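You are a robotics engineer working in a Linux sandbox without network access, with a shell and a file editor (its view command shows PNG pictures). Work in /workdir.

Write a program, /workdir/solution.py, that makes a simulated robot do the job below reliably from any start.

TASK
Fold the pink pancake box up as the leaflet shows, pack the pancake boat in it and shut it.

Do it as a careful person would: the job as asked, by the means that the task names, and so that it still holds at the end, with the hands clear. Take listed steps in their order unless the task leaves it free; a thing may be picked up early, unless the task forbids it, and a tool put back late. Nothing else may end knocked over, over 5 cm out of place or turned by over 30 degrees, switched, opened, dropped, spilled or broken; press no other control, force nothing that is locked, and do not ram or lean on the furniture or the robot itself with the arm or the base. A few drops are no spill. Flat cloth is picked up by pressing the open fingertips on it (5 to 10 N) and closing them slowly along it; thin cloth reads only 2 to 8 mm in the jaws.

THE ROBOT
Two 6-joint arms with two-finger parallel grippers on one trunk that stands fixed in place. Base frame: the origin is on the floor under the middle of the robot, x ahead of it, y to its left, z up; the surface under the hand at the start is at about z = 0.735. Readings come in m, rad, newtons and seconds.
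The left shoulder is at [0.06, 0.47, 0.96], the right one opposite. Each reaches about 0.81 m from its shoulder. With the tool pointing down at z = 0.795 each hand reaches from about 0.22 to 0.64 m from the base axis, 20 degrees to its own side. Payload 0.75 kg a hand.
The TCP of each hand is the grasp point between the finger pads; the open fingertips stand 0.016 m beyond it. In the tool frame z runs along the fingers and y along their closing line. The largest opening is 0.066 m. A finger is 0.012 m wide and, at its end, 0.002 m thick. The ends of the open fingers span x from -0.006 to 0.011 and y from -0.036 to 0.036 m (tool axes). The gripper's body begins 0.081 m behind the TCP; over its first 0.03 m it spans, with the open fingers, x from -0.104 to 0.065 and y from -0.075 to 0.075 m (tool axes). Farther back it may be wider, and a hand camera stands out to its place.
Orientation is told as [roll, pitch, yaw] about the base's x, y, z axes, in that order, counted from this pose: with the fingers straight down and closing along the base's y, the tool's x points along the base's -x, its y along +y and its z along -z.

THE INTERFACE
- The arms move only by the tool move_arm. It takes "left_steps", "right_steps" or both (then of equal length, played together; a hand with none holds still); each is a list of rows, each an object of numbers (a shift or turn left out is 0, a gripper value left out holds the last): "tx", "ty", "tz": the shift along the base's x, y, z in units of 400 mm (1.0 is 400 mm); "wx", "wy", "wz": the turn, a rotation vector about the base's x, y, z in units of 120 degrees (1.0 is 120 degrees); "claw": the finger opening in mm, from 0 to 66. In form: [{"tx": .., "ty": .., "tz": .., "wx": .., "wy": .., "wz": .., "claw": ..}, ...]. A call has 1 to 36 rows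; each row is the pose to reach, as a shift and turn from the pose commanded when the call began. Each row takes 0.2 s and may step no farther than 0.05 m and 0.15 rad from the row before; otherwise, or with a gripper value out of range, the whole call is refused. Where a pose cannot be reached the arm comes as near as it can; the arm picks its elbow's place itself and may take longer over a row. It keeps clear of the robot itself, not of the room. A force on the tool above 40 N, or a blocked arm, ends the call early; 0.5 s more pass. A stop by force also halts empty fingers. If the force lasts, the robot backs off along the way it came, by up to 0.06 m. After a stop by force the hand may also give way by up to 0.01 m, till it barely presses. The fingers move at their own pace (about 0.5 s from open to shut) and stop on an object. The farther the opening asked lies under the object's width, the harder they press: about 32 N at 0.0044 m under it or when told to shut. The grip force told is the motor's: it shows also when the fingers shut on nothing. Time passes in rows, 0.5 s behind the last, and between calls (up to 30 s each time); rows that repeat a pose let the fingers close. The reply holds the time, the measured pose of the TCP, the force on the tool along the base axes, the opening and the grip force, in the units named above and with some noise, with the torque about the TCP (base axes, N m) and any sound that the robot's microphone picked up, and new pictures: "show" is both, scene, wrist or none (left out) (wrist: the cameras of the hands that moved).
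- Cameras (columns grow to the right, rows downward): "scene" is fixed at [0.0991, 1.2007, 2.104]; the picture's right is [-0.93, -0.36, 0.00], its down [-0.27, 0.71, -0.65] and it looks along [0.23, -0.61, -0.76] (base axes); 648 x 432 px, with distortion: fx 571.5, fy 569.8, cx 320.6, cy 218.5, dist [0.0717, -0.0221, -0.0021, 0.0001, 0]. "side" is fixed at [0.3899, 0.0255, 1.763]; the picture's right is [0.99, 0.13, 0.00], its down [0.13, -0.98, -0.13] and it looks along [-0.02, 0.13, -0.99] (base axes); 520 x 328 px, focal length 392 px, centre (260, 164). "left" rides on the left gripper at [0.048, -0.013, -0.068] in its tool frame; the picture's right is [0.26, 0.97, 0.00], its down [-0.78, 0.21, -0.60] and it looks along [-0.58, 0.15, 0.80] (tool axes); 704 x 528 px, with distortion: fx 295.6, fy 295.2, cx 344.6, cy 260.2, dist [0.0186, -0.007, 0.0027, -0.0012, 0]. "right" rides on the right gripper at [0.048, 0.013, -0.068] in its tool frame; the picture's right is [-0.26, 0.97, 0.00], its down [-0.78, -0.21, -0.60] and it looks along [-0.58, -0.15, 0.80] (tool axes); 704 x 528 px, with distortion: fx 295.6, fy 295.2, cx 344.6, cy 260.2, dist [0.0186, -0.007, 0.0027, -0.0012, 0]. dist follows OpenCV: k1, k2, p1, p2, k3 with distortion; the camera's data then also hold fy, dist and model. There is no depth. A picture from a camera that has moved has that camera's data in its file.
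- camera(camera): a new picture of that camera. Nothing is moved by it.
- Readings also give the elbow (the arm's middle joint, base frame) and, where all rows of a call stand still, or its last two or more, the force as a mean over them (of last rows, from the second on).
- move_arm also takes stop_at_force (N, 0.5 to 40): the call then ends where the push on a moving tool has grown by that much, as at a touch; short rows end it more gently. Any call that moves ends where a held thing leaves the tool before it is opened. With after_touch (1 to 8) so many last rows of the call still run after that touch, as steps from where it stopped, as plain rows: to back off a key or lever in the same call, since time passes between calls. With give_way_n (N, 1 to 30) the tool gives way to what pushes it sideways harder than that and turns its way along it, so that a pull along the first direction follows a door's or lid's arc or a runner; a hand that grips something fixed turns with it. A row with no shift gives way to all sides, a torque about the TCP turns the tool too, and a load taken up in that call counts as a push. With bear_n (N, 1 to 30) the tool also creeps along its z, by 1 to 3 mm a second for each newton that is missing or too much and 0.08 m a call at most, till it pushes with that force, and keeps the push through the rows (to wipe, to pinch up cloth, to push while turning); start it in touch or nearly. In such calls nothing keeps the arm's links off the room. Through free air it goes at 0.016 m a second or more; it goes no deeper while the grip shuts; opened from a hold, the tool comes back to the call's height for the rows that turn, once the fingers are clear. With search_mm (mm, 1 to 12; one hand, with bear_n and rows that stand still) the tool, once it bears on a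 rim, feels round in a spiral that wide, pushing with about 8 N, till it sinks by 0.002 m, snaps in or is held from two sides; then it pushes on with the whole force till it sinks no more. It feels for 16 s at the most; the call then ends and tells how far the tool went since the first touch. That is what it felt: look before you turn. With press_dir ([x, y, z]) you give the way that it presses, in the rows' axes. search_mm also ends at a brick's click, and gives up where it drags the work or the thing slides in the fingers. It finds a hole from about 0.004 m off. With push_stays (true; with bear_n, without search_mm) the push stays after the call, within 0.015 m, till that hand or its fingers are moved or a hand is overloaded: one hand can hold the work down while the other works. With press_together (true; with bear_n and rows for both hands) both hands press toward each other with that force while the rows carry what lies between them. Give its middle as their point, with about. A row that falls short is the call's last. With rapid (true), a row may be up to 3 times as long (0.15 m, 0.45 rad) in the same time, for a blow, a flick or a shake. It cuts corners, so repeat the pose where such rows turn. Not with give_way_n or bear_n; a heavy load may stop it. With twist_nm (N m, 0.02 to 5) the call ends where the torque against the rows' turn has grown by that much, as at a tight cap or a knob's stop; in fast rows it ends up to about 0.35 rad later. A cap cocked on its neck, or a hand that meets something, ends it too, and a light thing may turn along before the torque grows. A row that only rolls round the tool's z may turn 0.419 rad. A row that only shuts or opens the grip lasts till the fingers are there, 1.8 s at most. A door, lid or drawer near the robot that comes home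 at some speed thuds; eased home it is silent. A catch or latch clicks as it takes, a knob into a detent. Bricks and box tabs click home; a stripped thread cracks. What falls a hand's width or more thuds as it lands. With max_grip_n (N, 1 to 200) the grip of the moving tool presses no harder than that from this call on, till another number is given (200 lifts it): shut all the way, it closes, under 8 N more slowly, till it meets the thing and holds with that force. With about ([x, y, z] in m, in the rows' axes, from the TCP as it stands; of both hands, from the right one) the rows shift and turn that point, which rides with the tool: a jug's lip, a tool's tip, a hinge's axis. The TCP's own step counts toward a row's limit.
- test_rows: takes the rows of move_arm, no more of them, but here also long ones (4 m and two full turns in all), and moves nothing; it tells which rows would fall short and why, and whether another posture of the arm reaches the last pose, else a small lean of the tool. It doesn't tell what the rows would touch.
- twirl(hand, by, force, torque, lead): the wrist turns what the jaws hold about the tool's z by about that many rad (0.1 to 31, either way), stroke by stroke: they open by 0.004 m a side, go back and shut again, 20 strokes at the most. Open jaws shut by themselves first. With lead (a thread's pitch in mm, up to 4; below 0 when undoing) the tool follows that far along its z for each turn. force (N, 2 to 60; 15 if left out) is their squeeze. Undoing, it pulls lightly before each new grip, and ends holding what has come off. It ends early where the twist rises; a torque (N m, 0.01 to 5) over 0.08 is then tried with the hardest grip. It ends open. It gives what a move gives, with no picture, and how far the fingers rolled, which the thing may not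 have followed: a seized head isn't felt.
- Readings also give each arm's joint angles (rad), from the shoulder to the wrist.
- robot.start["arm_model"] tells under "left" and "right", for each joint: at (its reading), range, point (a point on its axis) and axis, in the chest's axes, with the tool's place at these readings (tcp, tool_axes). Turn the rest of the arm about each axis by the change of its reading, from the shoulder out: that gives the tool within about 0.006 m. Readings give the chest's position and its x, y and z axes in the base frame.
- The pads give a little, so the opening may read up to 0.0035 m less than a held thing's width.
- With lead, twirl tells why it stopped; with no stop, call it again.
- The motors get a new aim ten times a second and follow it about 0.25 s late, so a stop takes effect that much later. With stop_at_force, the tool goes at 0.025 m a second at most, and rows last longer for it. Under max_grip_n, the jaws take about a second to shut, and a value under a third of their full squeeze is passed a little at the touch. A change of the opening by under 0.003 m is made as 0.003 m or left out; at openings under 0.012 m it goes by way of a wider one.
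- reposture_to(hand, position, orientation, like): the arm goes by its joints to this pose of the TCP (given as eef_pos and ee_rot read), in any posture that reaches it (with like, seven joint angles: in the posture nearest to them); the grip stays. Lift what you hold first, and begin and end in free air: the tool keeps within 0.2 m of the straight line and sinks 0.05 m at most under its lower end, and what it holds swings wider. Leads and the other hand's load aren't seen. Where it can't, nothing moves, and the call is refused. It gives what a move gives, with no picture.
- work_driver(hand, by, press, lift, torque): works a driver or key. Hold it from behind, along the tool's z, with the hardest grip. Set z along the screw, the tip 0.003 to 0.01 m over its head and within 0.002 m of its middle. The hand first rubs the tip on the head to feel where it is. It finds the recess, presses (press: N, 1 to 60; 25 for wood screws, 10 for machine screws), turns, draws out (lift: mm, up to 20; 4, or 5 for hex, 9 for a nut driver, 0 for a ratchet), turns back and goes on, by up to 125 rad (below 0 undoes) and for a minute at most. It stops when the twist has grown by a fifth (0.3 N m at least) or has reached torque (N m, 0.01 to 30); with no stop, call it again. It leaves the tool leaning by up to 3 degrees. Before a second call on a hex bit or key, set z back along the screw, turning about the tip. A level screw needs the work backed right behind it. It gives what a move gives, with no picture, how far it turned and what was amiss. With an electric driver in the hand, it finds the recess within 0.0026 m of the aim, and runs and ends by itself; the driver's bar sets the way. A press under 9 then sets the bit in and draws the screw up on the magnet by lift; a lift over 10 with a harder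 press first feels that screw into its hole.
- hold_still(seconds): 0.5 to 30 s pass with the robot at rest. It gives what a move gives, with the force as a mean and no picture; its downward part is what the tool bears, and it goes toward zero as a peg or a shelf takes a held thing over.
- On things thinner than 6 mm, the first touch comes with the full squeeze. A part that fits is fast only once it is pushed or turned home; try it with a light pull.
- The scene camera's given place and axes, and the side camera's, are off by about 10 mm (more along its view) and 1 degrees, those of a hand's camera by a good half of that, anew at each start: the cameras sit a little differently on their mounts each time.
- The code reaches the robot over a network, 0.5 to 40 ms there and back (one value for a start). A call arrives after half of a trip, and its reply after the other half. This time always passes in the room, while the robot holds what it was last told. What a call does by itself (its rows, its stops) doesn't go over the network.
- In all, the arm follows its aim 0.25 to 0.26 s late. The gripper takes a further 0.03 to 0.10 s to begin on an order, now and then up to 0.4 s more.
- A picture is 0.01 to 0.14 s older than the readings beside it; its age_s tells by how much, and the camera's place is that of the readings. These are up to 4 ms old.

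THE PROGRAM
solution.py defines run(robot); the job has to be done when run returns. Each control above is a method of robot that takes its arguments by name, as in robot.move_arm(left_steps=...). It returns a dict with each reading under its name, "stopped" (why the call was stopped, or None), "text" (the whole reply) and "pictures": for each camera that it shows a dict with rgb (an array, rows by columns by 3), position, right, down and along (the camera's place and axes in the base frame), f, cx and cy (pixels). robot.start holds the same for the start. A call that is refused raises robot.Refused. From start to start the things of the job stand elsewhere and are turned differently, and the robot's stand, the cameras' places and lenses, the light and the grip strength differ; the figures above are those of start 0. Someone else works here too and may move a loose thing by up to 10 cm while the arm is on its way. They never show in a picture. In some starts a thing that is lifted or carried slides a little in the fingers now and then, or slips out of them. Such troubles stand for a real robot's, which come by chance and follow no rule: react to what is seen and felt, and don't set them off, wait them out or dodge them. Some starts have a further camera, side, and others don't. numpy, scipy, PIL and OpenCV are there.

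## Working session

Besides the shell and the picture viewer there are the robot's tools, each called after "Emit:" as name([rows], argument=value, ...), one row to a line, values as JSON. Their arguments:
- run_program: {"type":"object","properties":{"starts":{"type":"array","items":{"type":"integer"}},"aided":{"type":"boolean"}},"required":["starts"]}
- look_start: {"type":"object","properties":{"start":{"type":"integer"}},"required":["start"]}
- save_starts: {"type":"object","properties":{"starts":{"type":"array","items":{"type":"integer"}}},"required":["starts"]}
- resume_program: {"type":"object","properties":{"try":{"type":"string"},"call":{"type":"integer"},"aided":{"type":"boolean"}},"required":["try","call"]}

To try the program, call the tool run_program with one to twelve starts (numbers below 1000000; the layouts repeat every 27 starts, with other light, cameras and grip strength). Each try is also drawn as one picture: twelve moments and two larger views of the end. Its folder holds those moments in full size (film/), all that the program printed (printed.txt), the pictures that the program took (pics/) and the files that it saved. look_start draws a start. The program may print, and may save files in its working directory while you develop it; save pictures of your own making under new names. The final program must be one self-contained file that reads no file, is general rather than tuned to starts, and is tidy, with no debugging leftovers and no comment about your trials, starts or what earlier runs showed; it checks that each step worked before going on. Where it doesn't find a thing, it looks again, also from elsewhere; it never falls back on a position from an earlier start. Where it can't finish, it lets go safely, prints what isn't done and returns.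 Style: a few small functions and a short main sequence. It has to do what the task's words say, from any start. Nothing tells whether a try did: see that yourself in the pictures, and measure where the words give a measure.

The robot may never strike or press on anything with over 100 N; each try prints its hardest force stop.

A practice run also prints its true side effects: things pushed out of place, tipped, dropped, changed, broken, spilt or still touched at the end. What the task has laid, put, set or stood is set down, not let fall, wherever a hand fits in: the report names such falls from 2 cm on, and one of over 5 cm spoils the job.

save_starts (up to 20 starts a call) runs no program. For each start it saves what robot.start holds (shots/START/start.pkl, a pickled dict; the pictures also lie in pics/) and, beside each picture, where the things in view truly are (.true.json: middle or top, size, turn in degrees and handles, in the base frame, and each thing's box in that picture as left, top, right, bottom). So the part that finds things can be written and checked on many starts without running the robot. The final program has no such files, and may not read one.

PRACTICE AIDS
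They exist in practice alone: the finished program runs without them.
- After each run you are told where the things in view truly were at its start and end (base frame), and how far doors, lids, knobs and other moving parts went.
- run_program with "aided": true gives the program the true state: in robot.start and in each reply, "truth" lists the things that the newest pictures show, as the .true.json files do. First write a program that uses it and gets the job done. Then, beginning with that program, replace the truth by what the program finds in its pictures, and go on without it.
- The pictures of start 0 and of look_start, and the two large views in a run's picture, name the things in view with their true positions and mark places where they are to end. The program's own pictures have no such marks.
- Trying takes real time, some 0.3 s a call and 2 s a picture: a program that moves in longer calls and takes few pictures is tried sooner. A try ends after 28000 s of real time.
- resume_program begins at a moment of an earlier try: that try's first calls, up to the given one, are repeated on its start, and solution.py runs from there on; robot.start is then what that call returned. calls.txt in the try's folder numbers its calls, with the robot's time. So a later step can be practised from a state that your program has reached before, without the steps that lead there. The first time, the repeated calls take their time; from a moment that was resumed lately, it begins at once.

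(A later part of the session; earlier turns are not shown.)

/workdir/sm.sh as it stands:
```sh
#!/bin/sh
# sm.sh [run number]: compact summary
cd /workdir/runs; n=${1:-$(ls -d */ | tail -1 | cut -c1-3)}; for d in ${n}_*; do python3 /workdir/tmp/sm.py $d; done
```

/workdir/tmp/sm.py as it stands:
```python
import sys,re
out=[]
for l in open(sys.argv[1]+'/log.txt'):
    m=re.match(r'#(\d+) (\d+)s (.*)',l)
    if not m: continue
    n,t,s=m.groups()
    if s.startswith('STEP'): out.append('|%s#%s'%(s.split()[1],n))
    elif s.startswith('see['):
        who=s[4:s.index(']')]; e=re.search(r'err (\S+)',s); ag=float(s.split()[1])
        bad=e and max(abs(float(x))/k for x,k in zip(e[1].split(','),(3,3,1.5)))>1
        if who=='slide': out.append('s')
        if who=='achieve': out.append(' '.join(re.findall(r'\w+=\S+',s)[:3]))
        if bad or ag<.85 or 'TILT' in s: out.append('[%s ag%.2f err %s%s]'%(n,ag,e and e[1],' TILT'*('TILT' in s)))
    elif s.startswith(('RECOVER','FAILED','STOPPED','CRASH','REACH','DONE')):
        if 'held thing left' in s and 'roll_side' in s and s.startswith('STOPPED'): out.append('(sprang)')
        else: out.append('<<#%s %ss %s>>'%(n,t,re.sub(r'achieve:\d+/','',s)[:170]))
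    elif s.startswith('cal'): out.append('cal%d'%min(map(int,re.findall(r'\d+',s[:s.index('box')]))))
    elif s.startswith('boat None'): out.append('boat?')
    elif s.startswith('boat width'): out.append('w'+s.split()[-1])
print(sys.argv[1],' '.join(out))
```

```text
truly, at the end (base frame, m): pink pancake box middle [0.364, -0.006, 0.736], turned -91.0 degrees; pancake boat middle [0.378, -0.007, 0.756], turned -92.0 degrees; pink pancake box inside top [0.368, -0.006, 0.738], turned -91.0 degrees; pink pancake box left wall top middle [0.366, 0.09, 0.794], turned to 90.7 degrees (shut 90.0, open 0.0); pink pancake box right wall top middle [0.361, -0.101, 0.794], turned to 91.0 degrees (shut 90.0, open 0.0); pink pancake box left lid wing middle [0.366, 0.082, 0.771], turned to 88.9 degrees (shut 90.0, open 0.0); pink pancake box left outer wall middle [0.366, 0.093, 0.766], turned to 89.5 degrees (shut 90.0, open 0.0); pink pancake box right lid wing middle [0.362, -0.093, 0.771], turned to 87.7 degrees (shut 90.0, open 0.0); pink pancake box right outer wall middle [0.361, -0.104, 0.766], turned to 89.6 degrees (shut 90.0, open 0.0); pink pancake box right front ear middle [0.328, -0.1, 0.765], turned to 90.0 degrees (shut 90.0, open 0.0); pink pancake box left inner wall middle [0.366, 0.086, 0.766], turned to 88.6 degrees (shut 90.0, open 0.0); pink pancake box right inner wall middle [0.362, -0.097, 0.766], turned to 89.4 degrees (shut 90.0, open 0.0); pink pancake box right back ear middle [0.394, -0.101, 0.764], turned to 90.0 degrees (shut 90.0, open 0.0); pink pancake box left back ear middle [0.398, 0.089, 0.764], turned to 89.5 degrees (shut 90.0, open 0.0); pink pancake box lid middle [0.364, -0.006, 0.792], turned to 90.9 degrees (shut 90.0, open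 0.0); pink pancake box tuck flap middle [0.308, -0.004, 0.765], turned to 90.4 degrees (shut 90.0, open 0.0)
truly, parts that move: pink pancake box back wall turns from 90 (shut) to 0 (open) degrees: -0 at the start, -0 to 91.3 on the way, 91.3 at the end; pink pancake box left back ear turns from 90 (shut) to 0 (open) degrees: 0 at the start, 0 to 172 on the way, 89.5 at the end; pink pancake box left outer wall turns from 90 (shut) to 0 (open) degrees: -0 at the start, -0 to 90.8 on the way, 89.5 at the end; pink pancake box right front ear turns from 90 (shut) to 0 (open) degrees: -0 at the start, -76.5 to 171.5 on the way, 90 at the end; pink pancake box lid turns from 90 (shut) to 0 (open) degrees: -0 at the start, -39.8 to 91.1 on the way, 90.9 at the end; pink pancake box front wall turns from 90 (shut) to 0 (open) degrees: 0 at the start, 0 to 160.4 on the way, 89.2 at the end; pink pancake box left wall top turns from 90 (shut) to 0 (open) degrees: 0 at the start, -1.2 to 99 on the way, 90.7 at the end; pink pancake box right wall top turns from 90 (shut) to 0 (open) degrees: 0 at the start, -1.3 to 98.6 on the way, 91 at the end

start 40: the program ran to its end; ended at 1059 s after 411 calls; force stops 0; side effects: none; picture: runs/073_start40/film.png
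truly, at the start (base frame, m): pink pancake box middle [0.339, 0.231, 0.736], turned -124.0 degrees; pancake boat middle [0.494, -0.075, 0.753], turned -178.0 degrees; pink pancake box inside top [0.342, 0.228, 0.738], turned -124.0 degrees; pink pancake box right lid wing middle [0.424, 0.042, 0.736], turned to 0.0 degrees (shut 90.0, open 0.0); pink pancake box right back ear middle [0.343, 0.082, 0.736], turned to 0.0 degrees (shut 90.0, open 0.0); pink pancake box left inner wall middle [0.446, 0.389, 0.736], turned to 0.0 degrees (shut 90.0, open 0.0); pink pancake box left wall top middle [0.428, 0.363, 0.736], turned to 0.0 degrees (shut 90.0, open 0.0); pink pancake box left outer wall middle [0.41, 0.336, 0.736], turned to -0.0 degrees (shut 90.0, open 0.0); pink pancake box right inner wall middle [0.231, 0.072, 0.736], turned to 0.0 degrees (shut 90.0, open 0.0); pink pancake box left front ear middle [0.335, 0.379, 0.736], turned to -0.0 degrees (shut 90.0, open 0.0); pink pancake box right wall top middle [0.249, 0.098, 0.736], turned to 0.0 degrees (shut 90.0, open 0.0); pink pancake box right outer wall middle [0.267, 0.125, 0.736], turned to -0.0 degrees (shut 90.0, open 0.0); pink pancake box left back ear middle [0.478, 0.282, 0.736], turned to 0.0 degrees (shut 90.0, open 0.0); pink pancake box lid middle [0.483, 0.133, 0.736], turned to -0.0 degrees (shut 90.0, open 0.0); pink pancake box back wall middle [0.412, 0.181, 0.736], turned to -0.0 degrees (shut 90.0, open 0.0); pink pancake box front wall middle [0.266, 0.28, 0.736], turned to 0.0 degrees (shut 90.0, open 0.0)
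truly, at the end (base frame, m): pink pancake box middle [0.37, -0.002, 0.736], turned -90.0 degrees; pancake boat middle [0.382, -0.005, 0.756], turned -90.0 degrees; pink pancake box inside top [0.374, -0.002, 0.738], turned -90.0 degrees; pink pancake box left wall top middle [0.37, 0.094, 0.795], turned to 89.8 degrees (shut 90.0, open 0.0); pink pancake box right wall top middle [0.369, -0.097, 0.794], turned to 90.9 degrees (shut 90.0, open 0.0); pink pancake box left lid wing middle [0.37, 0.086, 0.771], turned to 88.9 degrees (shut 90.0, open 0.0); pink pancake box left outer wall middle [0.37, 0.097, 0.766], turned to 89.5 degrees (shut 90.0, open 0.0); pink pancake box left front ear middle [0.337, 0.094, 0.765], turned to 89.5 degrees (shut 90.0, open 0.0); pink pancake box right lid wing middle [0.369, -0.09, 0.771], turned to 87.7 degrees (shut 90.0, open 0.0); pink pancake box right outer wall middle [0.369, -0.1, 0.766], turned to 89.6 degrees (shut 90.0, open 0.0); pink pancake box left inner wall middle [0.37, 0.09, 0.766], turned to 89.5 degrees (shut 90.0, open 0.0); pink pancake box right front ear middle [0.336, -0.096, 0.765], turned to 89.9 degrees (shut 90.0, open 0.0); pink pancake box right inner wall middle [0.369, -0.094, 0.766], turned to 89.5 degrees (shut 90.0, open 0.0); pink pancake box right back ear middle [0.401, -0.097, 0.764], turned to 89.9 degrees (shut 90.0, open 0.0); pink pancake box left back ear middle [0.403, 0.093, 0.764], turned to 89.5 degrees (shut 90.0, open 0.0); pink pancake box lid middle [0.37, -0.002, 0.792], turned to 90.9 degrees (shut 90.0, open 0.0)
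truly, parts that move: pink pancake box right lid wing turns from 90 (shut) to 0 (open) degrees: 0 at the start, -1.4 to 91.4 on the way, 87.7 at the end; pink pancake box right back ear turns from 90 (shut) to 0 (open) degrees: 0 at the start, 0 to 172 on the way, 89.9 at the end; pink pancake box left inner wall turns from 90 (shut) to 0 (open) degrees: 0 at the start, 0 to 107.9 on the way, 89.5 at the end; pink pancake box left wall top turns from 90 (shut) to 0 (open) degrees: 0 at the start, 0 to 99 on the way, 89.8 at the end; pink pancake box left outer wall turns from 90 (shut) to 0 (open) degrees: -0 at the start, -0.2 to 90.8 on the way, 89.5 at the end; pink pancake box right inner wall turns from 90 (shut) to 0 (open) degrees: 0 at the start, 0 to 102.5 on the way, 89.5 at the end; pink pancake box left front ear turns from 90 (shut) to 0 (open) degrees: -0 at the start, -69.6 to 171.3 on the way, 89.5 at the end; pink pancake box right wall top turns from 90 (shut) to 0 (open) degrees: 0 at the start, -1.3 to 98 on the way, 90.9 at the end

start 43: the program ran to its end; ended at 1042 s after 432 calls; force stops 0; side effects: none; picture: runs/073_start43/film.png
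truly, at the start (base frame, m): pink pancake box middle [0.315, 0.027, 0.736], turned -66.0 degrees; pancake boat middle [0.492, -0.247, 0.753], turned 1.0 degrees; pink pancake box inside top [0.319, 0.029, 0.738], turned -66.0 degrees; pink pancake box back wall middle [0.396, 0.063, 0.736], turned to -0.0 degrees (shut 90.0, open 0.0); pink pancake box left back ear middle [0.346, 0.173, 0.736], turned to 0.0 degrees (shut 90.0, open 0.0); pink pancake box left outer wall middle [0.264, 0.144, 0.736], turned to -0.0 degrees (shut 90.0, open 0.0); pink pancake box left wall top middle [0.251, 0.173, 0.736], turned to 0.0 degrees (shut 90.0, open 0.0); pink pancake box lid middle [0.475, 0.097, 0.736], turned to -0.0 degrees (shut 90.0, open 0.0); pink pancake box front wall middle [0.235, -0.008, 0.736], turned to 0.0 degrees (shut 90.0, open 0.0); pink pancake box left lid wing middle [0.432, 0.197, 0.736], turned to 0.0 degrees (shut 90.0, open 0.0); pink pancake box left front ear middle [0.187, 0.103, 0.736], turned to -0.0 degrees (shut 90.0, open 0.0); pink pancake box left inner wall middle [0.238, 0.203, 0.736], turned to 0.0 degrees (shut 90.0, open 0.0); pink pancake box right back ear middle [0.443, -0.049, 0.736], turned to 0.0 degrees (shut 90.0, open 0.0); pink pancake box right outer wall middle [0.367, -0.09, 0.736], turned to -0.0 degrees (shut 90.0, open 0.0); pink pancake box right lid wing middle [0.52, -0.001, 0.736], turned to 0.0 degrees (shut 90.0, open 0.0); pink pancake box right inner wall middle [0.392, -0.148, 0.736], turned to 0.0 degrees (shut 90.0, open 0.0)
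truly, at the end (base frame, m): pink pancake box middle [0.37, 0.0, 0.736], turned -90.0 degrees; pancake boat middle [0.386, -0.002, 0.756], turned 89.0 degrees; pink pancake box inside top [0.374, 0.0, 0.738], turned -90.0 degrees; pink pancake box left wall top middle [0.369, 0.095, 0.795], turned to 88.6 degrees (shut 90.0, open 0.0); pink pancake box right wall top middle [0.37, -0.095, 0.795], turned to 88.7 degrees (shut 90.0, open 0.0); pink pancake box left lid wing middle [0.369, 0.088, 0.771], turned to 88.9 degrees (shut 90.0, open 0.0); pink pancake box left front ear middle [0.336, 0.095, 0.765], turned to 89.5 degrees (shut 90.0, open 0.0); pink pancake box left outer wall middle [0.369, 0.099, 0.766], turned to 89.5 degrees (shut 90.0, open 0.0); pink pancake box left inner wall middle [0.369, 0.092, 0.766], turned to 90.7 degrees (shut 90.0, open 0.0); pink pancake box right lid wing middle [0.37, -0.088, 0.771], turned to 87.9 degrees (shut 90.0, open 0.0); pink pancake box right outer wall middle [0.37, -0.098, 0.766], turned to 89.6 degrees (shut 90.0, open 0.0); pink pancake box right inner wall middle [0.37, -0.092, 0.766], turned to 91.5 degrees (shut 90.0, open 0.0); pink pancake box left back ear middle [0.402, 0.095, 0.764], turned to 89.5 degrees (shut 90.0, open 0.0); pink pancake box right back ear middle [0.402, -0.095, 0.764], turned to 89.8 degrees (shut 90.0, open 0.0); pink pancake box lid middle [0.37, 0.0, 0.792], turned to 90.9 degrees (shut 90.0, open 0.0); pink pancake box tuck flap middle [0.314, 0.0, 0.765], turned to 90.1 degrees (shut 90.0, open 0.0)
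truly, parts that move: pink pancake box back wall turns from 90 (shut) to 0 (open) degrees: -0 at the start, -0 to 91.3 on the way, 91.3 at the end; pink pancake box left back ear turns from 90 (shut) to 0 (open) degrees: 0 at the start, 0 to 172 on the way, 89.5 at the end; pink pancake box left outer wall turns from 90 (shut) to 0 (open) degrees: -0 at the start, -0 to 90.7 on the way, 89.5 at the end; pink pancake box left wall top turns from 90 (shut) to 0 (open) degrees: 0 at the start, 0 to 98.6 on the way, 88.6 at the end; pink pancake box lid turns from 90 (shut) to 0 (open) degrees: -0 at the start, -37.9 to 91 on the way, 90.9 at the end; pink pancake box front wall turns from 90 (shut) to 0 (open) degrees: 0 at the start, 0 to 159.4 on the way, 89.2 at the end; pink pancake box left lid wing turns from 90 (shut) to 0 (open) degrees: 0 at the start, -0.1 to 90.3 on the way, 88.9 at the end; pink pancake box left front ear turns from 90 (shut) to 0 (open) degrees: -0 at the start, -73.2 to 169.1 on the way, 89.5 at the end

start 49: the program ran to its end; ended at 1069 s after 423 calls; force stops 0; side effects: none; picture: runs/073_start49/film.png
truly, at the start (base frame, m): pink pancake box middle [0.307, 0.089, 0.736], turned -94.0 degrees; pancake boat middle [0.501, -0.169, 0.753], turned -156.0 degrees; pink pancake box inside top [0.311, 0.088, 0.738], turned -94.0 degrees; pink pancake box left outer wall middle [0.316, 0.216, 0.736], turned to -0.0 degrees (shut 90.0, open 0.0); pink pancake box left wall top middle [0.318, 0.248, 0.736], turned to 0.0 degrees (shut 90.0, open 0.0); pink pancake box left back ear middle [0.402, 0.203, 0.736], turned to 0.0 degrees (shut 90.0, open 0.0); pink pancake box back wall middle [0.395, 0.083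, 0.736], turned to -0.0 degrees (shut 90.0, open 0.0); pink pancake box left front ear middle [0.229, 0.215, 0.736], turned to -0.0 degrees (shut 90.0, open 0.0); pink pancake box front wall middle [0.22, 0.095, 0.736], turned to 0.0 degrees (shut 90.0, open 0.0); pink pancake box left inner wall middle [0.32, 0.28, 0.736], turned to 0.0 degrees (shut 90.0, open 0.0); pink pancake box right inner wall middle [0.294, -0.103, 0.736], turned to 0.0 degrees (shut 90.0, open 0.0); pink pancake box right wall top middle [0.296, -0.071, 0.736], turned to 0.0 degrees (shut 90.0, open 0.0); pink pancake box right outer wall middle [0.298, -0.039, 0.736], turned to -0.0 degrees (shut 90.0, open 0.0); pink pancake box right back ear middle [0.385, -0.038, 0.736], turned to 0.0 degrees (shut 90.0, open 0.0); pink pancake box left lid wing middle [0.49, 0.185, 0.736], turned to 0.0 degrees (shut 90.0, open 0.0); pink pancake box lid middle [0.481, 0.077, 0.736], turned to -0.0 degrees (shut 90.0, open 0.0)
truly, at the end (base frame, m): pink pancake box middle [0.368, -0.001, 0.736], turned -92.0 degrees; pancake boat middle [0.381, -0.007, 0.756], turned -92.0 degrees; pink pancake box inside top [0.372, -0.001, 0.738], turned -92.0 degrees; pink pancake box left wall top middle [0.371, 0.094, 0.795], turned to 88.7 degrees (shut 90.0, open 0.0); pink pancake box right wall top middle [0.365, -0.096, 0.794], turned to 91.0 degrees (shut 90.0, open 0.0); pink pancake box left lid wing middle [0.371, 0.086, 0.771], turned to 88.9 degrees (shut 90.0, open 0.0); pink pancake box left outer wall middle [0.371, 0.097, 0.766], turned to 89.5 degrees (shut 90.0, open 0.0); pink pancake box right lid wing middle [0.365, -0.089, 0.771], turned to 87.7 degrees (shut 90.0, open 0.0); pink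 pancake box right outer wall middle [0.365, -0.1, 0.766], turned to 89.6 degrees (shut 90.0, open 0.0); pink pancake box left inner wall middle [0.371, 0.09, 0.766], turned to 90.6 degrees (shut 90.0, open 0.0); pink pancake box right front ear middle [0.332, -0.095, 0.765], turned to 89.9 degrees (shut 90.0, open 0.0); pink pancake box right inner wall middle [0.365, -0.093, 0.766], turned to 89.4 degrees (shut 90.0, open 0.0); pink pancake box right back ear middle [0.397, -0.097, 0.764], turned to 90.0 degrees (shut 90.0, open 0.0); pink pancake box left back ear middle [0.403, 0.093, 0.764], turned to 89.5 degrees (shut 90.0, open 0.0); pink pancake box lid middle [0.368, -0.001, 0.792], turned to 90.9 degrees (shut 90.0, open 0.0); pink pancake box front wall middle [0.309, 0.001, 0.765], turned to 89.1 degrees (shut 90.0, open 0.0)
truly, parts that move: pink pancake box left outer wall turns from 90 (shut) to 0 (open) degrees: -0 at the start, -0 to 90.8 on the way, 89.5 at the end; pink pancake box left wall top turns from 90 (shut) to 0 (open) degrees: 0 at the start, -1.5 to 98.8 on the way, 88.7 at the end; pink pancake box left back ear turns from 90 (shut) to 0 (open) degrees: 0 at the start, 0 to 172 on the way, 89.5 at the end; pink pancake box back wall turns from 90 (shut) to 0 (open) degrees: -0 at the start, -0 to 91.3 on the way, 91.3 at the end; pink pancake box left front ear turns from 90 (shut) to 0 (open) degrees: -0 at the start, -70.7 to 170.2 on the way, 89.5 at the end; pink pancake box front wall turns from 90 (shut) to 0 (open) degrees: 0 at the start, 0 to 158.6 on the way, 89.1 at the end; pink pancake box left inner wall turns from 90 (shut) to 0 (open) degrees: 0 at the start, 0 to 111 on the way, 90.6 at the end; pink pancake box right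 inner wall turns from 90 (shut) to 0 (open) degrees: 0 at the start, 0 to 101.3 on the way, 89.4 at the end
Letting go: the left flap, the back wall or the lid is not ready

start 50: the program ran to its end; ended at 989 s after 388 calls; force stops 0; side effects: none; picture: runs/073_start50/film.png
truly, at the start (base frame, m): pink pancake box middle [0.34, 0.016, 0.736], turned -98.0 degrees; pancake boat middle [0.513, -0.234, 0.753], turned -32.0 degrees; pink pancake box inside top [0.344, 0.015, 0.738], turned -98.0 degrees; pink pancake box right inner wall middle [0.312, -0.174, 0.736], turned to 0.0 degrees (shut 90.0, open 0.0); pink pancake box right wall top middle [0.317, -0.142, 0.736], turned to 0.0 degrees (shut 90.0, open 0.0); pink pancake box front wall middle [0.253, 0.029, 0.736], turned to 0.0 degrees (shut 90.0, open 0.0); pink pancake box right outer wall middle [0.321, -0.11, 0.736], turned to -0.0 degrees (shut 90.0, open 0.0); pink pancake box right back ear middle [0.408, -0.117, 0.736], turned to 0.0 degrees (shut 90.0, open 0.0); pink pancake box left front ear middle [0.272, 0.148, 0.736], turned to -0.0 degrees (shut 90.0, open 0.0); pink pancake box left outer wall middle [0.359, 0.142, 0.736], turned to -0.0 degrees (shut 90.0, open 0.0); pink pancake box left wall top middle [0.363, 0.174, 0.736], turned to 0.0 degrees (shut 90.0, open 0.0); pink pancake box right front ear middle [0.236, -0.091, 0.736], turned to -0.0 degrees (shut 90.0, open 0.0); pink pancake box back wall middle [0.427, 0.003, 0.736], turned to -0.0 degrees (shut 90.0, open 0.0); pink pancake box right lid wing middle [0.498, -0.117, 0.736], turned to 0.0 degrees (shut 90.0, open 0.0); pink pancake box left inner wall middle [0.368, 0.205, 0.736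], turned to 0.0 degrees (shut 90.0, open 0.0); pink pancake box left back ear middle [0.443, 0.123, 0.736], turned to 0.0 degrees (shut 90.0, open 0.0)
truly, at the end (base frame, m): pink pancake box middle [0.371, 0.001, 0.736], turned -92.0 degrees; pancake boat middle [0.383, -0.001, 0.756], turned -93.0 degrees; pink pancake box inside top [0.375, 0.001, 0.738], turned -92.0 degrees; pink pancake box left wall top middle [0.375, 0.096, 0.795], turned to 89.9 degrees (shut 90.0, open 0.0); pink pancake box right wall top middle [0.368, -0.094, 0.795], turned to 89.8 degrees (shut 90.0, open 0.0); pink pancake box left front ear middle [0.341, 0.098, 0.765], turned to 89.5 degrees (shut 90.0, open 0.0); pink pancake box left lid wing middle [0.374, 0.089, 0.771], turned to 88.9 degrees (shut 90.0, open 0.0); pink pancake box left outer wall middle [0.375, 0.1, 0.766], turned to 89.5 degrees (shut 90.0, open 0.0); pink pancake box right lid wing middle [0.368, -0.087, 0.771], turned to 87.8 degrees (shut 90.0, open 0.0); pink pancake box right outer wall middle [0.368, -0.097, 0.766], turned to 89.6 degrees (shut 90.0, open 0.0); pink pancake box left inner wall middle [0.374, 0.093, 0.766], turned to 89.4 degrees (shut 90.0, open 0.0); pink pancake box right front ear middle [0.334, -0.092, 0.765], turned to 89.9 degrees (shut 90.0, open 0.0); pink pancake box right inner wall middle [0.368, -0.091, 0.766], turned to 90.6 degrees (shut 90.0, open 0.0); pink pancake box right back ear middle [0.4, -0.095, 0.764], turned to 89.9 degrees (shut 90.0, open 0.0); pink pancake box left back ear middle [0.407, 0.095, 0.764], turned to 89.5 degrees (shut 90.0, open 0.0); pink pancake box lid middle [0.371, 0.001, 0.792], turned to 90.9 degrees (shut 90.0, open 0.0)
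truly, parts that move: pink pancake box right inner wall turns from 90 (shut) to 0 (open) degrees: 0 at the start, 0 to 108.9 on the way, 90.6 at the end; pink pancake box right wall top turns from 90 (shut) to 0 (open) degrees: 0 at the start, -0.9 to 96.2 on the way, 89.8 at the end; pink pancake box front wall turns from 90 (shut) to 0 (open) degrees: 0 at the start, 0 to 159.8 on the way, 89.2 at the end; pink pancake box right outer wall turns from 90 (shut) to 0 (open) degrees: -0 at the start, -0 to 91 on the way, 89.6 at the end; pink pancake box right back ear turns from 90 (shut) to 0 (open) degrees: 0 at the start, 0 to 172 on the way, 89.9 at the end; pink pancake box left front ear turns from 90 (shut) to 0 (open) degrees: -0 at the start, -74.4 to 169.6 on the way, 89.5 at the end; pink pancake box left outer wall turns from 90 (shut) to 0 (open) degrees: -0 at the start, -0 to 90.7 on the way, 89.5 at the end; pink pancake box left wall top turns from 90 (shut) to 0 (open) degrees: 0 at the start, -1.4 to 98.9 on the way, 89.9 at the end

start 51: the program ran to its end; ended at 1051 s after 427 calls; force stops 0; side effects: none; picture: runs/073_start51/film.png
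truly, at the start (base frame, m): pink pancake box middle [0.324, 0.067, 0.736], turned -84.0 degrees; pancake boat middle [0.491, -0.21, 0.753], turned 121.0 degrees; pink pancake box inside top [0.328, 0.068, 0.738], turned -84.0 degrees; pink pancake box left back ear middle [0.397, 0.197, 0.736], turned to 0.0 degrees (shut 90.0, open 0.0); pink pancake box left outer wall middle [0.31, 0.194, 0.736], turned to -0.0 degrees (shut 90.0, open 0.0); pink pancake box back wall middle [0.411, 0.077, 0.736], turned to -0.0 degrees (shut 90.0, open 0.0); pink pancake box left wall top middle [0.307, 0.226, 0.736], turned to 0.0 degrees (shut 90.0, open 0.0); pink pancake box left lid wing middle [0.487, 0.194, 0.736], turned to 0.0 degrees (shut 90.0, open 0.0); pink pancake box left inner wall middle [0.303, 0.258, 0.736], turned to 0.0 degrees (shut 90.0, open 0.0); pink pancake box lid middle [0.497, 0.086, 0.736], turned to -0.0 degrees (shut 90.0, open 0.0); pink pancake box left front ear middle [0.225, 0.179, 0.736], turned to -0.0 degrees (shut 90.0, open 0.0); pink pancake box front wall middle [0.236, 0.058, 0.736], turned to 0.0 degrees (shut 90.0, open 0.0); pink pancake box right back ear middle [0.423, -0.044, 0.736], turned to 0.0 degrees (shut 90.0, open 0.0); pink pancake box tuck flap middle [0.579, 0.094, 0.736], turned to -0.0 degrees (shut 90.0, open 0.0); pink pancake box right lid wing middle [0.51, -0.022, 0.736], turned to 0.0 degrees (shut 90.0, open 0.0); pink pancake box right outer wall middle [0.337, -0.059, 0.736], turned to -0.0 degrees (shut 90.0, open 0.0)
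truly, at the end (base frame, m): pink pancake box middle [0.364, -0.007, 0.736], turned -92.0 degrees; pancake boat middle [0.374, -0.012, 0.756], turned 89.0 degrees; pink pancake box inside top [0.368, -0.007, 0.738], turned -92.0 degrees; pink pancake box left wall top middle [0.367, 0.089, 0.795], turned to 90.0 degrees (shut 90.0, open 0.0); pink pancake box right wall top middle [0.361, -0.102, 0.795], turned to 88.0 degrees (shut 90.0, open 0.0); pink pancake box left lid wing middle [0.367, 0.081, 0.771], turned to 88.9 degrees (shut 90.0, open 0.0); pink pancake box left outer wall middle [0.367, 0.092, 0.766], turned to 89.5 degrees (shut 90.0, open 0.0); pink pancake box left front ear middle [0.334, 0.09, 0.764], turned to 89.5 degrees (shut 90.0, open 0.0); pink pancake box left inner wall middle [0.367, 0.085, 0.766], turned to 89.3 degrees (shut 90.0, open 0.0); pink pancake box right lid wing middle [0.361, -0.094, 0.771], turned to 88.9 degrees (shut 90.0, open 0.0); pink pancake box right outer wall middle [0.36, -0.105, 0.766], turned to 89.5 degrees (shut 90.0, open 0.0); pink pancake box right front ear middle [0.327, -0.1, 0.764], turned to 90.0 degrees (shut 90.0, open 0.0); pink pancake box right inner wall middle [0.361, -0.098, 0.766], turned to 91.3 degrees (shut 90.0, open 0.0); pink pancake box left back ear middle [0.399, 0.087, 0.764], turned to 89.5 degrees (shut 90.0, open 0.0); pink pancake box right back ear middle [0.393, -0.102, 0.764], turned to 90.1 degrees (shut 90.0, open 0.0); pink pancake box lid middle [0.364, -0.007, 0.792], turned to 91.0 degrees (shut 90.0, open 0.0)
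truly, parts that move: pink pancake box left back ear turns from 90 (shut) to 0 (open) degrees: 0 at the start, 0 to 172 on the way, 89.5 at the end; pink pancake box left outer wall turns from 90 (shut) to 0 (open) degrees: -0 at the start, -0 to 90.8 on the way, 89.5 at the end; pink pancake box back wall turns from 90 (shut) to 0 (open) degrees: -0 at the start, -0 to 91.3 on the way, 91.1 at the end; pink pancake box left wall top turns from 90 (shut) to 0 (open) degrees: 0 at the start, 0 to 98.9 on the way, 90 at the end; pink pancake box left lid wing turns from 90 (shut) to 0 (open) degrees: 0 at the start, -1 to 90.8 on the way, 88.9 at the end; pink pancake box left inner wall turns from 90 (shut) to 0 (open) degrees: 0 at the start, 0 to 100.4 on the way, 89.3 at the end; pink pancake box lid turns from 90 (shut) to 0 (open) degrees: -0 at the start, -39.2 to 91.2 on the way, 91 at the end; pink pancake box left front ear turns from 90 (shut) to 0 (open) degrees: -0 at the start, -74.9 to 170.7 on the way, 89.5 at the end

start 52: the program ran to its end; ended at 1046 s after 427 calls; force stops 0; side effects: none; picture: runs/073_start52/film.png
truly, at the start (base frame, m): pink pancake box middle [0.312, -0.05, 0.736], turned -86.0 degrees; pancake boat middle [0.461, -0.304, 0.753], turned -78.0 degrees; pink pancake box inside top [0.316, -0.049, 0.738], turned -86.0 degrees; beater whisk middle [0.585, -0.511, 0.819], turned -90.0 degrees; whisk rack middle [0.585, -0.545, 0.8], turned -90.0 degrees; beater whisk middle [0.585, -0.579, 0.819], turned -90.0 degrees; wooden crank knob middle [0.46, -0.59, 0.753], turned -90.0 degrees; pink pancake box left outer wall middle [0.302, 0.078, 0.736], turned to -0.0 degrees (shut 90.0, open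 0.0); pink pancake box left wall top middle [0.3, 0.11, 0.736], turned to 0.0 degrees (shut 90.0, open 0.0); pink pancake box right inner wall middle [0.326, -0.241, 0.736], turned to 0.0 degrees (shut 90.0, open 0.0); pink pancake box left front ear middle [0.216, 0.065, 0.736], turned to -0.0 degrees (shut 90.0, open 0.0); pink pancake box left inner wall middle [0.298, 0.142, 0.736], turned to 0.0 degrees (shut 90.0, open 0.0); pink pancake box left back ear middle [0.389, 0.078, 0.736], turned to 0.0 degrees (shut 90.0, open 0.0); pink pancake box right wall top middle [0.324, -0.209, 0.736], turned to 0.0 degrees (shut 90.0, open 0.0); pink pancake box front wall middle [0.224, -0.056, 0.736], turned to 0.0 degrees (shut 90.0, open 0.0); pink pancake box back wall middle [0.4, -0.043, 0.736], turned to -0.0 degrees (shut 90.0, open 0.0)
truly, at the end (base frame, m): pink pancake box middle [0.315, -0.099, 0.736], turned -48.0 degrees; pancake boat middle [0.312, -0.084, 0.756], turned -48.0 degrees; pink pancake box inside top [0.318, -0.096, 0.738], turned -48.0 degrees; pink pancake box right wall top middle [0.378, -0.169, 0.795], turned to 86.2 degrees (shut 90.0, open 0.0); pink pancake box right front ear middle [0.354, -0.191, 0.765], turned to 89.5 degrees (shut 90.0, open 0.0); pink pancake box right lid wing middle [0.373, -0.164, 0.774], turned to 87.7 degrees (shut 90.0, open 0.0); pink pancake box tuck flap middle [0.273, -0.136, 0.77], turned to 91.2 degrees (shut 90.0, open 0.0); pink pancake box right inner wall middle [0.376, -0.167, 0.766], turned to 94.2 degrees (shut 90.0, open 0.0); pink pancake box right outer wall middle [0.381, -0.172, 0.766], turned to 89.6 degrees (shut 90.0, open 0.0); pink pancake box left wall top middle [0.251, -0.028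, 0.795], turned to 89.2 degrees (shut 90.0, open 0.0); pink pancake box left back ear middle [0.275, -0.006, 0.764], turned to 89.6 degrees (shut 90.0, open 0.0); pink pancake box front wall middle [0.271, -0.138, 0.765], turned to 89.3 degrees (shut 90.0, open 0.0); pink pancake box lid middle [0.315, -0.098, 0.795], turned to 88.4 degrees (shut 90.0, open 0.0); pink pancake box left lid wing middle [0.255, -0.034, 0.774], turned to 88.7 degrees (shut 90.0, open 0.0); pink pancake box left outer wall middle [0.249, -0.025, 0.766], turned to 89.5 degrees (shut 90.0, open 0.0); pink pancake box left inner wall middle [0.253, -0.031, 0.766], turned to 90.2 degrees (shut 90.0, open 0.0)
truly, parts that move: pink pancake box left outer wall turns from 90 (shut) to 0 (open) degrees: -0 at the start, -0 to 90.9 on the way, 89.5 at the end; pink pancake box left wall top turns from 90 (shut) to 0 (open) degrees: 0 at the start, -1.2 to 98.7 on the way, 89.2 at the end; pink pancake box right inner wall turns from 90 (shut) to 0 (open) degrees: 0 at the start, 0 to 109.5 on the way, 94.2 at the end; pink pancake box left front ear turns from 90 (shut) to 0 (open) degrees: -0 at the start, -77.4 to 170.7 on the way, 89.5 at the end; pink pancake box left inner wall turns from 90 (shut) to 0 (open) degrees: 0 at the start, 0 to 107.5 on the way, 90.2 at the end; pink pancake box left back ear turns from 90 (shut) to 0 (open) degrees: 0 at the start, 0 to 172 on the way, 89.6 at the end; pink pancake box right wall top turns from 90 (shut) to 0 (open) degrees: 0 at the start, -0.2 to 97.7 on the way, 86.2 at the end; pink pancake box front wall turns from 90 (shut) to 0 (open) degrees: 0 at the start, 0 to 160.7 on the way, 89.3 at the end
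```

```bash
cd /workdir; cp solution.py keep/sol_073.py; ./sm.sh 073 | sed -E 's/\|[0-9]+#[0-9]+ //g; s/[A-Za-z]+=-?[0-9]+(\(-?[0-9]+\))? //g' | cut -c1-900; tail -25 runs/073_start36/log.txt | cut -c1-260
```

```text
073_start36 cal30 w48.0 w48.0 s cal97 s [228 ag0.99 err -0.1,1.0,0.3 TILT] <<#266 642s REACH fold_side:1026/roll_side:994 right hand out of reach, approached as far as the arm can row 1 (row 1: the arm can't take that pose from this posture; short by 0.0 m >> [290 ag0.98 err -2.6,-2.3,-0.9 TILT] [300 ag0.98 err -2.3,-2.3,-0.5 TILT] [323 ag0.98 err -0.5,-1.9,0.4 TILT] w48.8 w48.8  [393 ag0.97 err -1.7,-1.4,-0.5 TILT] [421 ag0.76 err 28.0,1.5,-36.2] <<#421 1044s DONE holds 16/28 16/25 16/22 19/24 16/16>>
073_start39 cal75 w45.2 w45.2 s s s cal40 s [238 ag0.99 err -0.3,1.8,0.4 TILT] [280 ag0.98 err -6.2,1.5,-0.3] boat? w46.3 w46.3  <<#420 1059s DONE holds 16/24 16/22 16/22 13/26 16/23>>
073_start40 cal74 w47.4 w47.4 s [54 ag0.98 err 1.7,3.5,-0.8] s s cal71 s s (sprang) w47.7 w47.4  [384 ag0.97 err -1.1,-2.9,-0.8 TILT] <<#411 1058s DONE holds 16/28 16/18 16/22 16/26 16/23>>
073_start43 cal98 w47.7 w47.7 s s cal67 s w48.1 w48.1  [413 ag0.97 err -0.7,-3.3,-0.8] <<#419 1002s STOPPED shut:1236/lower_lid:1220 stopped in row 17 (left hand): the held thing left the tool; the commanded pose is now the measured one>> <<#432 1041s DONE holds 13/25 16/24 16/19 19/24 16/23>>
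073_start48 cal31 boat? boat? w48.2 w48.2 s [66 ag0.88 err -6.3,29.4,-8.1] s s s cal54 s s w48.3 w48.3  <<#432 1097s DONE holds 16/22 16/22 16/21 19/24 16/25>>
073_start49 cal94 w46.6 w46.6 s cal85 s (sprang) <<#294 717s RECOVER the left flap, the back wall or the lid is not ready>> w48.0 w47.8  <<#423 1068s DONE holds 16/29 16/28 16/24 16/25 16/20>>
073_start50 cal104 w48.5 w48.5 s cal98 s [220 ag0.99 err 0.5,3.1,1.0 TILT] (sprang) w47.8 w47.8  <<#388 989s DONE holds 16/20 16/26 16/23 19/27 16/22>>
073_start51 cal71 w48.1 w48.1 s s cal18 s s [246 ag0.99 err -0.7,3.4,0.6 TILT] (sprang) (sprang) w48.4 w48.4  <<#427 1050s DONE holds 13/26 16/24 16/22 19/25 16/22>>
073_start52 cal82 w47.6 w47.6 s s cal83 s [238 ag1.00 err -0.1,1.3,0.6 TILT] <<#269 646s REACH fold_side:1026/roll_side:994 right hand out of reach, approached as far as the arm can row 1 (row 1: the arm can't take that pose from this posture; short by 0.0 m >> [293 ag0.98 err -1.9,-2.6,-0.9 TILT] [303 ag0.97 err -2.2,-3.8,-0.3 TILT] [325 ag0.97 err -0.8,-3.1,-0.0 TILT] w47.6 w47.6  <<#427 1045s DONE holds 16/23 16/26 16/21 19/25 16/20>>
#247 598s see[fold_side] 0.99 box 366,31,-0.9 err -1.1,-1.0,0.2 RW=30 RR=4(1) RI=1(9)
#264 639s SOUND heard: click, click
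#266 642s REACH achieve:1257/fold_side:1026/roll_side:994 right hand out of reach, approached as far as the arm can row 1 (row 1: the arm can't take that pose from this posture; short by 0.0 m and 0.052 rad)
#269 651s see[fold_side] 0.99 box 363,34,-2.2 err -2.0,0.1,0.0 RW=87(90) RR=90(81) RI=90(98)
#280 681s see[achieve] 0.99 box 359,33,-4.4 err -2.0,-0.1,-0.4 RfE=90(90) RbE=90(90) RW=89(90) RR=93(92) RI=90(87)
#280 681s STEP 8 fold_side
#290 699s see[fold_side] 0.98 box 370,0,-1.4 err -2.6,-2.3,-0.9 TILT 1
#300 739s see[fold_side] 0.98 box 373,0,-1.0 err -2.3,-2.3,-0.5 TILT 1 LW=35(28) LR=-13(1) LI=13(10)
#320 788s SOUND heard: click, click
#323 797s see[fold_side] 0.98 box 375,-0,-0.7 err -0.5,-1.9,0.4 TILT 1 LfE=94(90) LW=87(90) LR=90(80) LI=90(99)
#334 826s see[achieve] 0.98 box 374,2,-0.9 err -1.7,-0.7,0.2 LW=90(90) LR=90(90) LI=90(90)
#334 826s STEP 9 pack
#336 834s boat 474,-254,89.8 err 2.0,1.1,0
#338 840s boat 476,-256,89.8 err 0.4,-0.6,0
#348 852s boat width 48.8
#352 862s boat width 48.8
#359 872s boat 379,-3,89.5 err -0.8,0.7,-0
#363 877s see[achieve] 0.90 box 374,2,-0.8 err -1.6,-0.4,0.3
#363 877s STEP 10 tuck_wings
#385 937s see[achieve] 0.96 box 366,-1,-0.2 err -2.1,-0.4,0.4 lid=65 LG=86(88) RG=86(88)
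#385 937s STEP 11 shut
#393 951s see[shut] 0.97 box 366,-2,-0.4 err -1.7,-1.4,-0.5 TILT 1 lid=65(63)
#405 990s see[shut] 0.98 box 368,-2,-0.6 err -0.3,-1.8,-0.1 lid=53(52) tuck=53(53)
#421 1044s see[achieve] 0.76 box 330,-79,8.1 err 28.0,1.5,-36.2 lid=87(91) tuck=-69(89)
#421 1044s DONE holds 16/28 16/25 16/22 19/24 16/16
```

View /workdir/runs/073_start36/film.png

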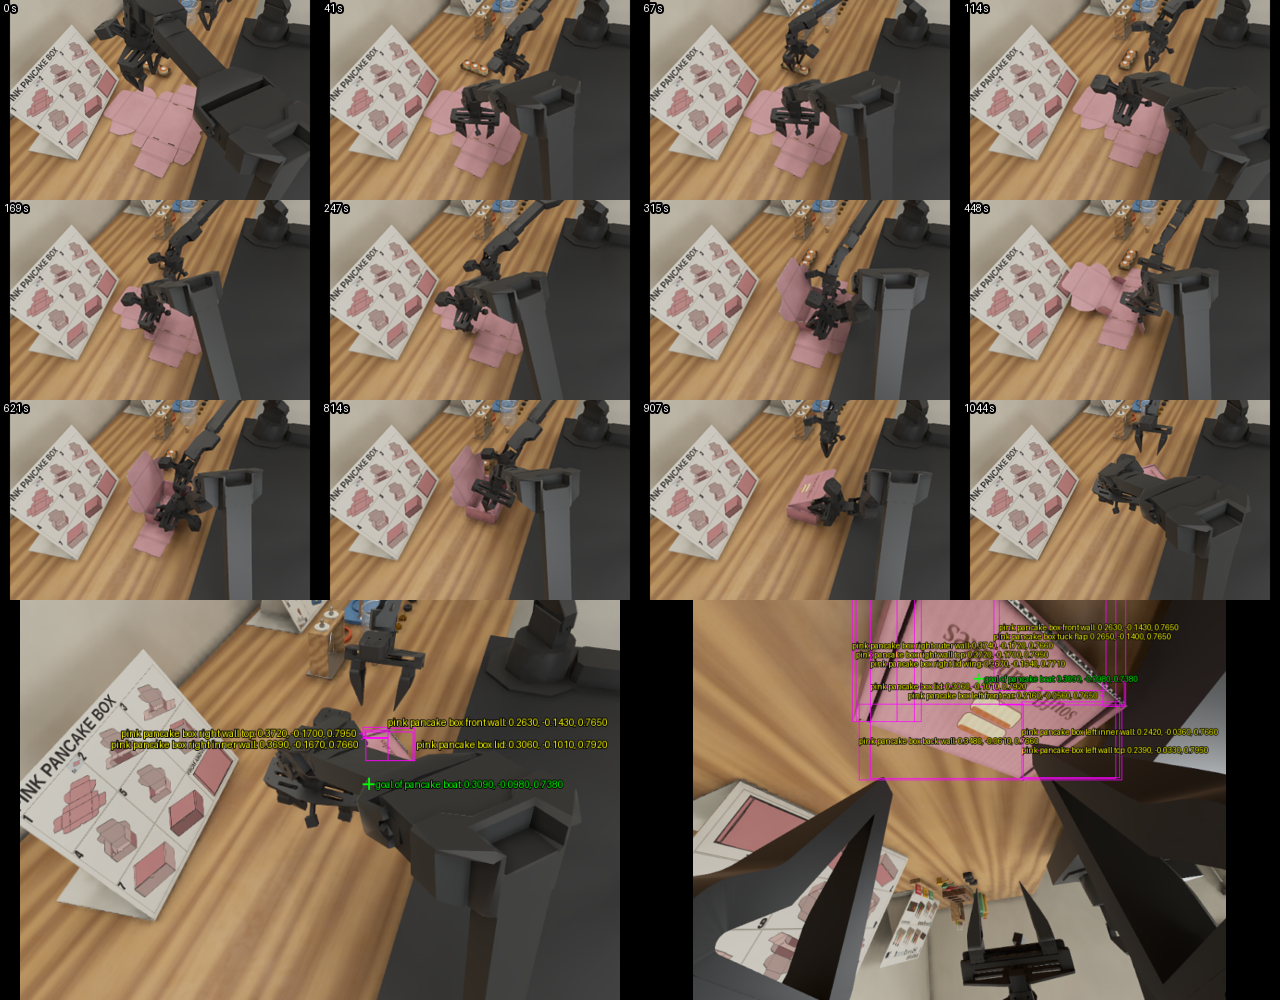

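```bash
cd /workdir; cat prog/z_dev.py; sed -n '404,425p' runs/073_start36/calls.txt | cut -c1-330; tail -8 runs/073_start52/log.txt | cut -c1-200;  tail -12 runs/073_start43/log.txt | cut -c1-200
```

```text
# ================================================================ DEV ONLY
import pickle, os, time, traceback, sys
np.set_printoptions(suppress=True, linewidth=170)
D = dict(n=0, t=0, truth={}, W=None, step=0, skip=0, stop=99, shots=0)
NAME = {'outer wall': 'wall', 'wall top': 'rim', 'inner wall': 'lining', 'lid wing': 'wing', 'front wall': 'front', 'back wall': 'back', 'tuck flap': 'tuck'}
def short(n): return ''.join({'left':'L','right':'R','front':'f','back':'b','ear':'E','wall':'W','rim':'R','lining':'I','wing':'G'}.get(w, w) for w in n.split())
def say(*a):
    with open('log.txt', 'a') as f: f.write('#%d %ds ' % (D['n'], D['t']) + ' '.join(' '.join(map(str, a)).replace('[ ', '[').split()).replace('[ ', '[') + '\n')
class Spy:
    def __init__(s, robot): s.r = robot; s.start = robot.start; s.Refused = robot.Refused
    def __getattr__(s, k):
        f = getattr(s.r, k)
        def g(**kw):
            r = f(**kw); D['n'] += 1; D['t'] = r.get('t', D['t'])
            if k != 'camera': D['truth'] = {}; D['reply'] = {k: v for k, v in r.items() if k != 'pictures'}
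            for t in r.get('truth', []): D['truth'][t['name']] = t
            for l in r['text'].split('\n'):
                if l.startswith('heard'): say('SOUND', l[:100])
            if r.get('stopped'): say('STOPPED', where(), str(r['stopped'])[:200])
            for key in r:
                if 'out of reach' in key: say('REACH', where(), key[:150], r[key])
            return r
        return g
def where(): return '/'.join('%s:%d' % (f.name, f.lineno) for f in traceback.extract_stack() if f.name in STEPS)
def true_box():
    T = D['truth']; b = T.get('pink pancake box')
    if b is None: return None
    yaw = np.radians(b['yaw'] + 90); ys = []
    for n, s in (('left outer wall', 0), ('right outer wall', np.pi), ('front wall', -np.pi / 2), ('back wall', np.pi / 2)):
        t = T.get('pink pancake box ' + n)
        if t: ys.append((np.arctan2(t['axis'][1], t['axis'][0]) + s - yaw + np.pi) % (2 * np.pi) - np.pi)
    return flat(b['centre'][0] / MM, b['centre'][1] / MM, np.degrees(yaw + (np.mean(ys) if ys else 0)))
def true_angles():
    out = {}
    for n, t in D['truth'].items():
        if 'now' in t and n.startswith('pink'):
            n = n[17:]
            for a, b in NAME.items(): n = n.replace(a, b)
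            out[n] = t['now']
    return out
def pose_text(T): return '%.0f,%.0f,%.1f' % (*T[:2, 3] / MM, yaw_of(T))
def report(rig, tag, expected=()):
    s, B, A = 'box ' + pose_text(rig.box), true_box(), true_angles()
    if B is not None and D['W'] is not None:
        E = inv(D['W'] @ B) @ rig.box; s += ' err %.1f,%.1f,%.1f' % (*E[:2, 3] / MM, yaw_of(E))
        if D['truth']['pink pancake box']['tilt']: s += ' TILT %s' % D['truth']['pink pancake box']['tilt']
    last = D.setdefault('last', {})
    for n in PANELS:
        e, t = rig.angles.get(n, 0), A.get(n)
        if n in expected or (t is not None and (abs(e - t) > 8 or abs(t - last.get(n, 0)) > 8)):
            s += ' %s=%.0f' % (short(n), e) + ('' if t is None else '(%.0f)' % t)
        if t is not None: last[n] = t
    say(tag, s)
def state(rig, tag='', cams=('side',)):
    for c in cams: rig.robot.camera(camera=c if c in rig.robot.start['pictures'] or c != 'side' else 'scene')
    s, B = '', true_box()
    if B is not None and D['W'] is not None: s = 'moved ' + pose_text(inv(rig.box) @ D['W'] @ B) + ' t%s' % D['truth']['pink pancake box']['tilt']
    last = D.setdefault('last2', {})
    for n, t in true_angles().items():
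        if abs(t - last.get(n, 0)) > 2: s += ' %s=%.0f' % (short(n), t); last[n] = t
    for a in rig.arms:
        R = rig.box[:3, :3].T
        s += ' |%s %s e%s F%s w%.1f' % (a.name[0], ((inv(rig.box) @ a.pose())[:3, 3] / MM).round().astype(int), (R @ gap(a.goal, a.pose())[0] / MM).round().astype(int), np.round(D['reply'][a.name + '_wrist_force']).astype(int), a.width)
    say('  ' + tag, s)
_look, _agreement, _inspect, _calibrate, _add, _spot, _achieve, _slide, _recover, _park, _check = Rig.look, agreement, inspect, survey, Calibration.support, spot_boat, achieve, slide, recover, park_boat, check_boat
def look(s, arm):
    p = s.robot.camera(camera=arm.name)['pictures'][arm.name]; v = View(p, arm)
    v.raw = dict(p, rgb=cv2.imencode('.jpg', p['rgb'], [1, 97, cv2.IMWRITE_JPEG_SAMPLING_FACTOR, cv2.IMWRITE_JPEG_SAMPLING_FACTOR_444])[1], balance=arm.balance, camera=v.camera, q=v.q, width=v.width, arm=arm.name); return v
Rig.look = look
def agreement(views, box, angles):
    D['agree'], D['views'] = _agreement(views, box, angles), views; return D['agree']
def inspect(rig, expected=()):
    before = rig.box, dict(rig.angles); _inspect(rig, expected)
    report(rig, 'see[%s] %.2f' % (where().split('/')[-1].split(':')[0], D['agree']), expected); B = true_box()
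    if B is not None and D['W'] is not None:
        pickle.dump(dict(views=[v.raw for v in D['views']], before=before, expected=expected, box=D['W'] @ B, angles={**D['last']}, got=(rig.box, rig.angles)), open('see%03d.pkl' % D['n'], 'wb'))
def add(s):
    c = _add(s); D['counts'][s.arm.name] = c.tolist(); return c
Calibration.support = add
def survey(rig):
    D['counts'] = {}; r = _calibrate(rig); B = true_box()
    if B is not None: D['W'] = rig.box @ inv(B)
    say('cal', *D['counts'].values(), 'box', pose_text(rig.box), '' if B is None else 'true ' + pose_text(B)); return r
def spot_boat(view, floor=0):
    b, t = _spot(view, floor), D['truth'].get('pancake boat'); s = 'boat ' + ('None' if b is None else pose_text(b))
    if t and D['W'] is not None:
        T = D['W'] @ flat(t['centre'][0] / MM, t['centre'][1] / MM, t['yaw'])
        if b is not None: E = inv(b) @ T; s += ' err %.1f,%.1f,%.0f' % (*-E[:2, 3] / MM, (yaw_of(E) + 90) % 180 - 90)
        else: s += ' true ' + pose_text(T)
        if t['tilt']: s += ' TILT %s' % t['tilt']
    pickle.dump(dict(view=view.raw, floor=floor), open('boat%03d.pkl' % D['n'], 'wb')); say(s); return b
def check_boat(arm): say('boat width %.1f' % arm.width); _check(arm)
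_hold = bear_down
def bear_down(rig, arm, *a, **k): _hold(rig, arm, *a, **k); D['holds'] = D.get('holds', []) + ['%.0f/%.0f' % (-arm.push[2], arm.force)]
def recover(rig, reason): say('RECOVER', reason); _recover(rig, reason)
def counted(f):
    def g(rig, *a):
        if 'lay_out' in where() or 'achieve' in where(): return f(rig, *a)
        D['step'] += 1
        if D['step'] < D['skip']: return
        if D['step'] == D['skip']: rig.angles = dict(D['angles0'])
        robot, rig.robot = rig.robot, None
        pickle.dump(dict(D={k: D[k] for k in ('n', 'W', 'step', 'last', 'stage')}, rig={k: v for k, v in rig.__dict__.items() if k not in ('arms', 'left', 'right')}, arms=[x.__dict__ for x in rig.arms]), open('step%d.pkl' % D['step'], 'wb')); rig.robot = robot
        if D['step'] > D['stop']: raise SystemExit
        say('STEP', D['step'], getattr(a[0], '__name__', 'slide')); f(rig, *a)
    return g
achieve = counted(_achieve)
STEPS = 'tuck_in press_lid swing_wings lay_out calibrate survey bear_down drag slide park_boat take_boat carry pack prise overfold fold_back_ear bend_back lift_front fold_front fold_front_ear hold_back hold_side lift_side roll_side press_tabs fold_side set_lid_back tuck_wings crease_tuck lower_lid shut recover achieve'.split()
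RESUME, STOP = None, 99
def run(robot):
    D['stop'] = STOP; stages = [lay_out, fold_tray, fill, close]
    if RESUME:
        d = pickle.load(open('/workdir/runs/%s/step%d.pkl' % RESUME, 'rb')); rig = Rig.__new__(Rig); rig.__dict__.update(d['rig'])
        rig.arms = rig.left, rig.right = Arm.__new__(Arm), Arm.__new__(Arm)
        for a, v in zip(rig.arms, d['arms']): a.holding = False; a.__dict__.update(v)
        D['angles0'] = dict(rig.angles); rig.robot = Spy(robot); D.update(d['D']); D['skip'], D['step'] = D['step'], 0; stages = stages[1:]
    else: rig = Rig(Spy(robot))
    try:
        for stage in stages: D['stage'] = stage.__name__; stage(rig)
        say('DONE', 'holds', *D.get('holds', []))
    except (Mishap, Unfinished, robot.Refused) as reason:
        say('FAILED', where(), reason); recover(rig, reason)
    except SystemExit: say('STOP')
    except Exception: say('CRASH', traceback.format_exc()[-600:])
404 990.5 s move_arm
405 990.6 s camera
406 995.1 s move_arm
407 995.8 s move_arm
408 996.6 s move_arm
409 997.3 s move_arm
410 1002.9 s move_arm
411 1007.4 s move_arm
412 1014.0 s hold_still
413 1016.4 s move_arm
414 1020.1 s move_arm
415 1023.1 s move_arm
416 1033.7 s hold_still
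417 1035.8 s move_arm
418 1038.2 s move_arm
419 1044.0 s move_arm
420 1044.0 s camera
421 1044.2 s camera
#365 873s see[achieve] 0.89 box 372,-0,-0.5 err -1.3,0.1,-0.2
#365 873s STEP 10 tuck_wings
#386 933s see[achieve] 0.96 box 366,-1,-0.1 err -1.3,-0.6,0.3 lid=66 LG=86(88) RG=86(88)
#386 933s STEP 11 shut
#394 947s see[shut] 0.97 box 366,-2,-0.5 err -1.3,-1.8,-0.1 lid=67(65)
#406 987s see[shut] 0.98 box 368,-3,-1.1 err -0.5,-1.9,-0.2 lid=54(53) tuck=53(53)
#427 1045s see[achieve] 0.95 box 307,-97,42.9 err -0.3,0.9,0.6 lid=89(88) tuck=90(91) RR=90(86) RI=90(94)
#427 1045s DONE holds 16/23 16/26 16/21 19/25 16/20
#360 852s boat width 48.1
#361 860s boat width 48.1
#368 870s boat 388,-7,89.0 err -1.5,1.8,0
#372 874s see[achieve] 0.89 box 373,-4,0.3 err -0.8,-0.4,-0.0
#372 874s STEP 10 tuck_wings
#392 933s see[achieve] 0.95 box 369,-5,0.4 err -1.2,-0.2,-0.5 lid=65 LG=86(88) RG=86(88)
#392 933s STEP 11 shut
#400 946s see[shut] 0.96 box 369,-8,-0.2 err -1.2,-2.6,-1.1 lid=65(63)
#413 986s see[shut] 0.97 box 371,-8,-1.1 err -0.7,-3.3,-0.8 lid=53(52) tuck=53(52)
#419 1002s STOPPED achieve:1257/shut:1236/lower_lid:1220 stopped in row 17 (left hand): the held thing left the tool; the commanded pose is now the measured one
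#432 1041s see[achieve] 0.93 box 373,-5,-1.0 err -0.9,-0.6,-0.1 lid=90(91) tuck=90
#432 1041s DONE holds 13/25 16/24 16/19 19/24 16/23
```

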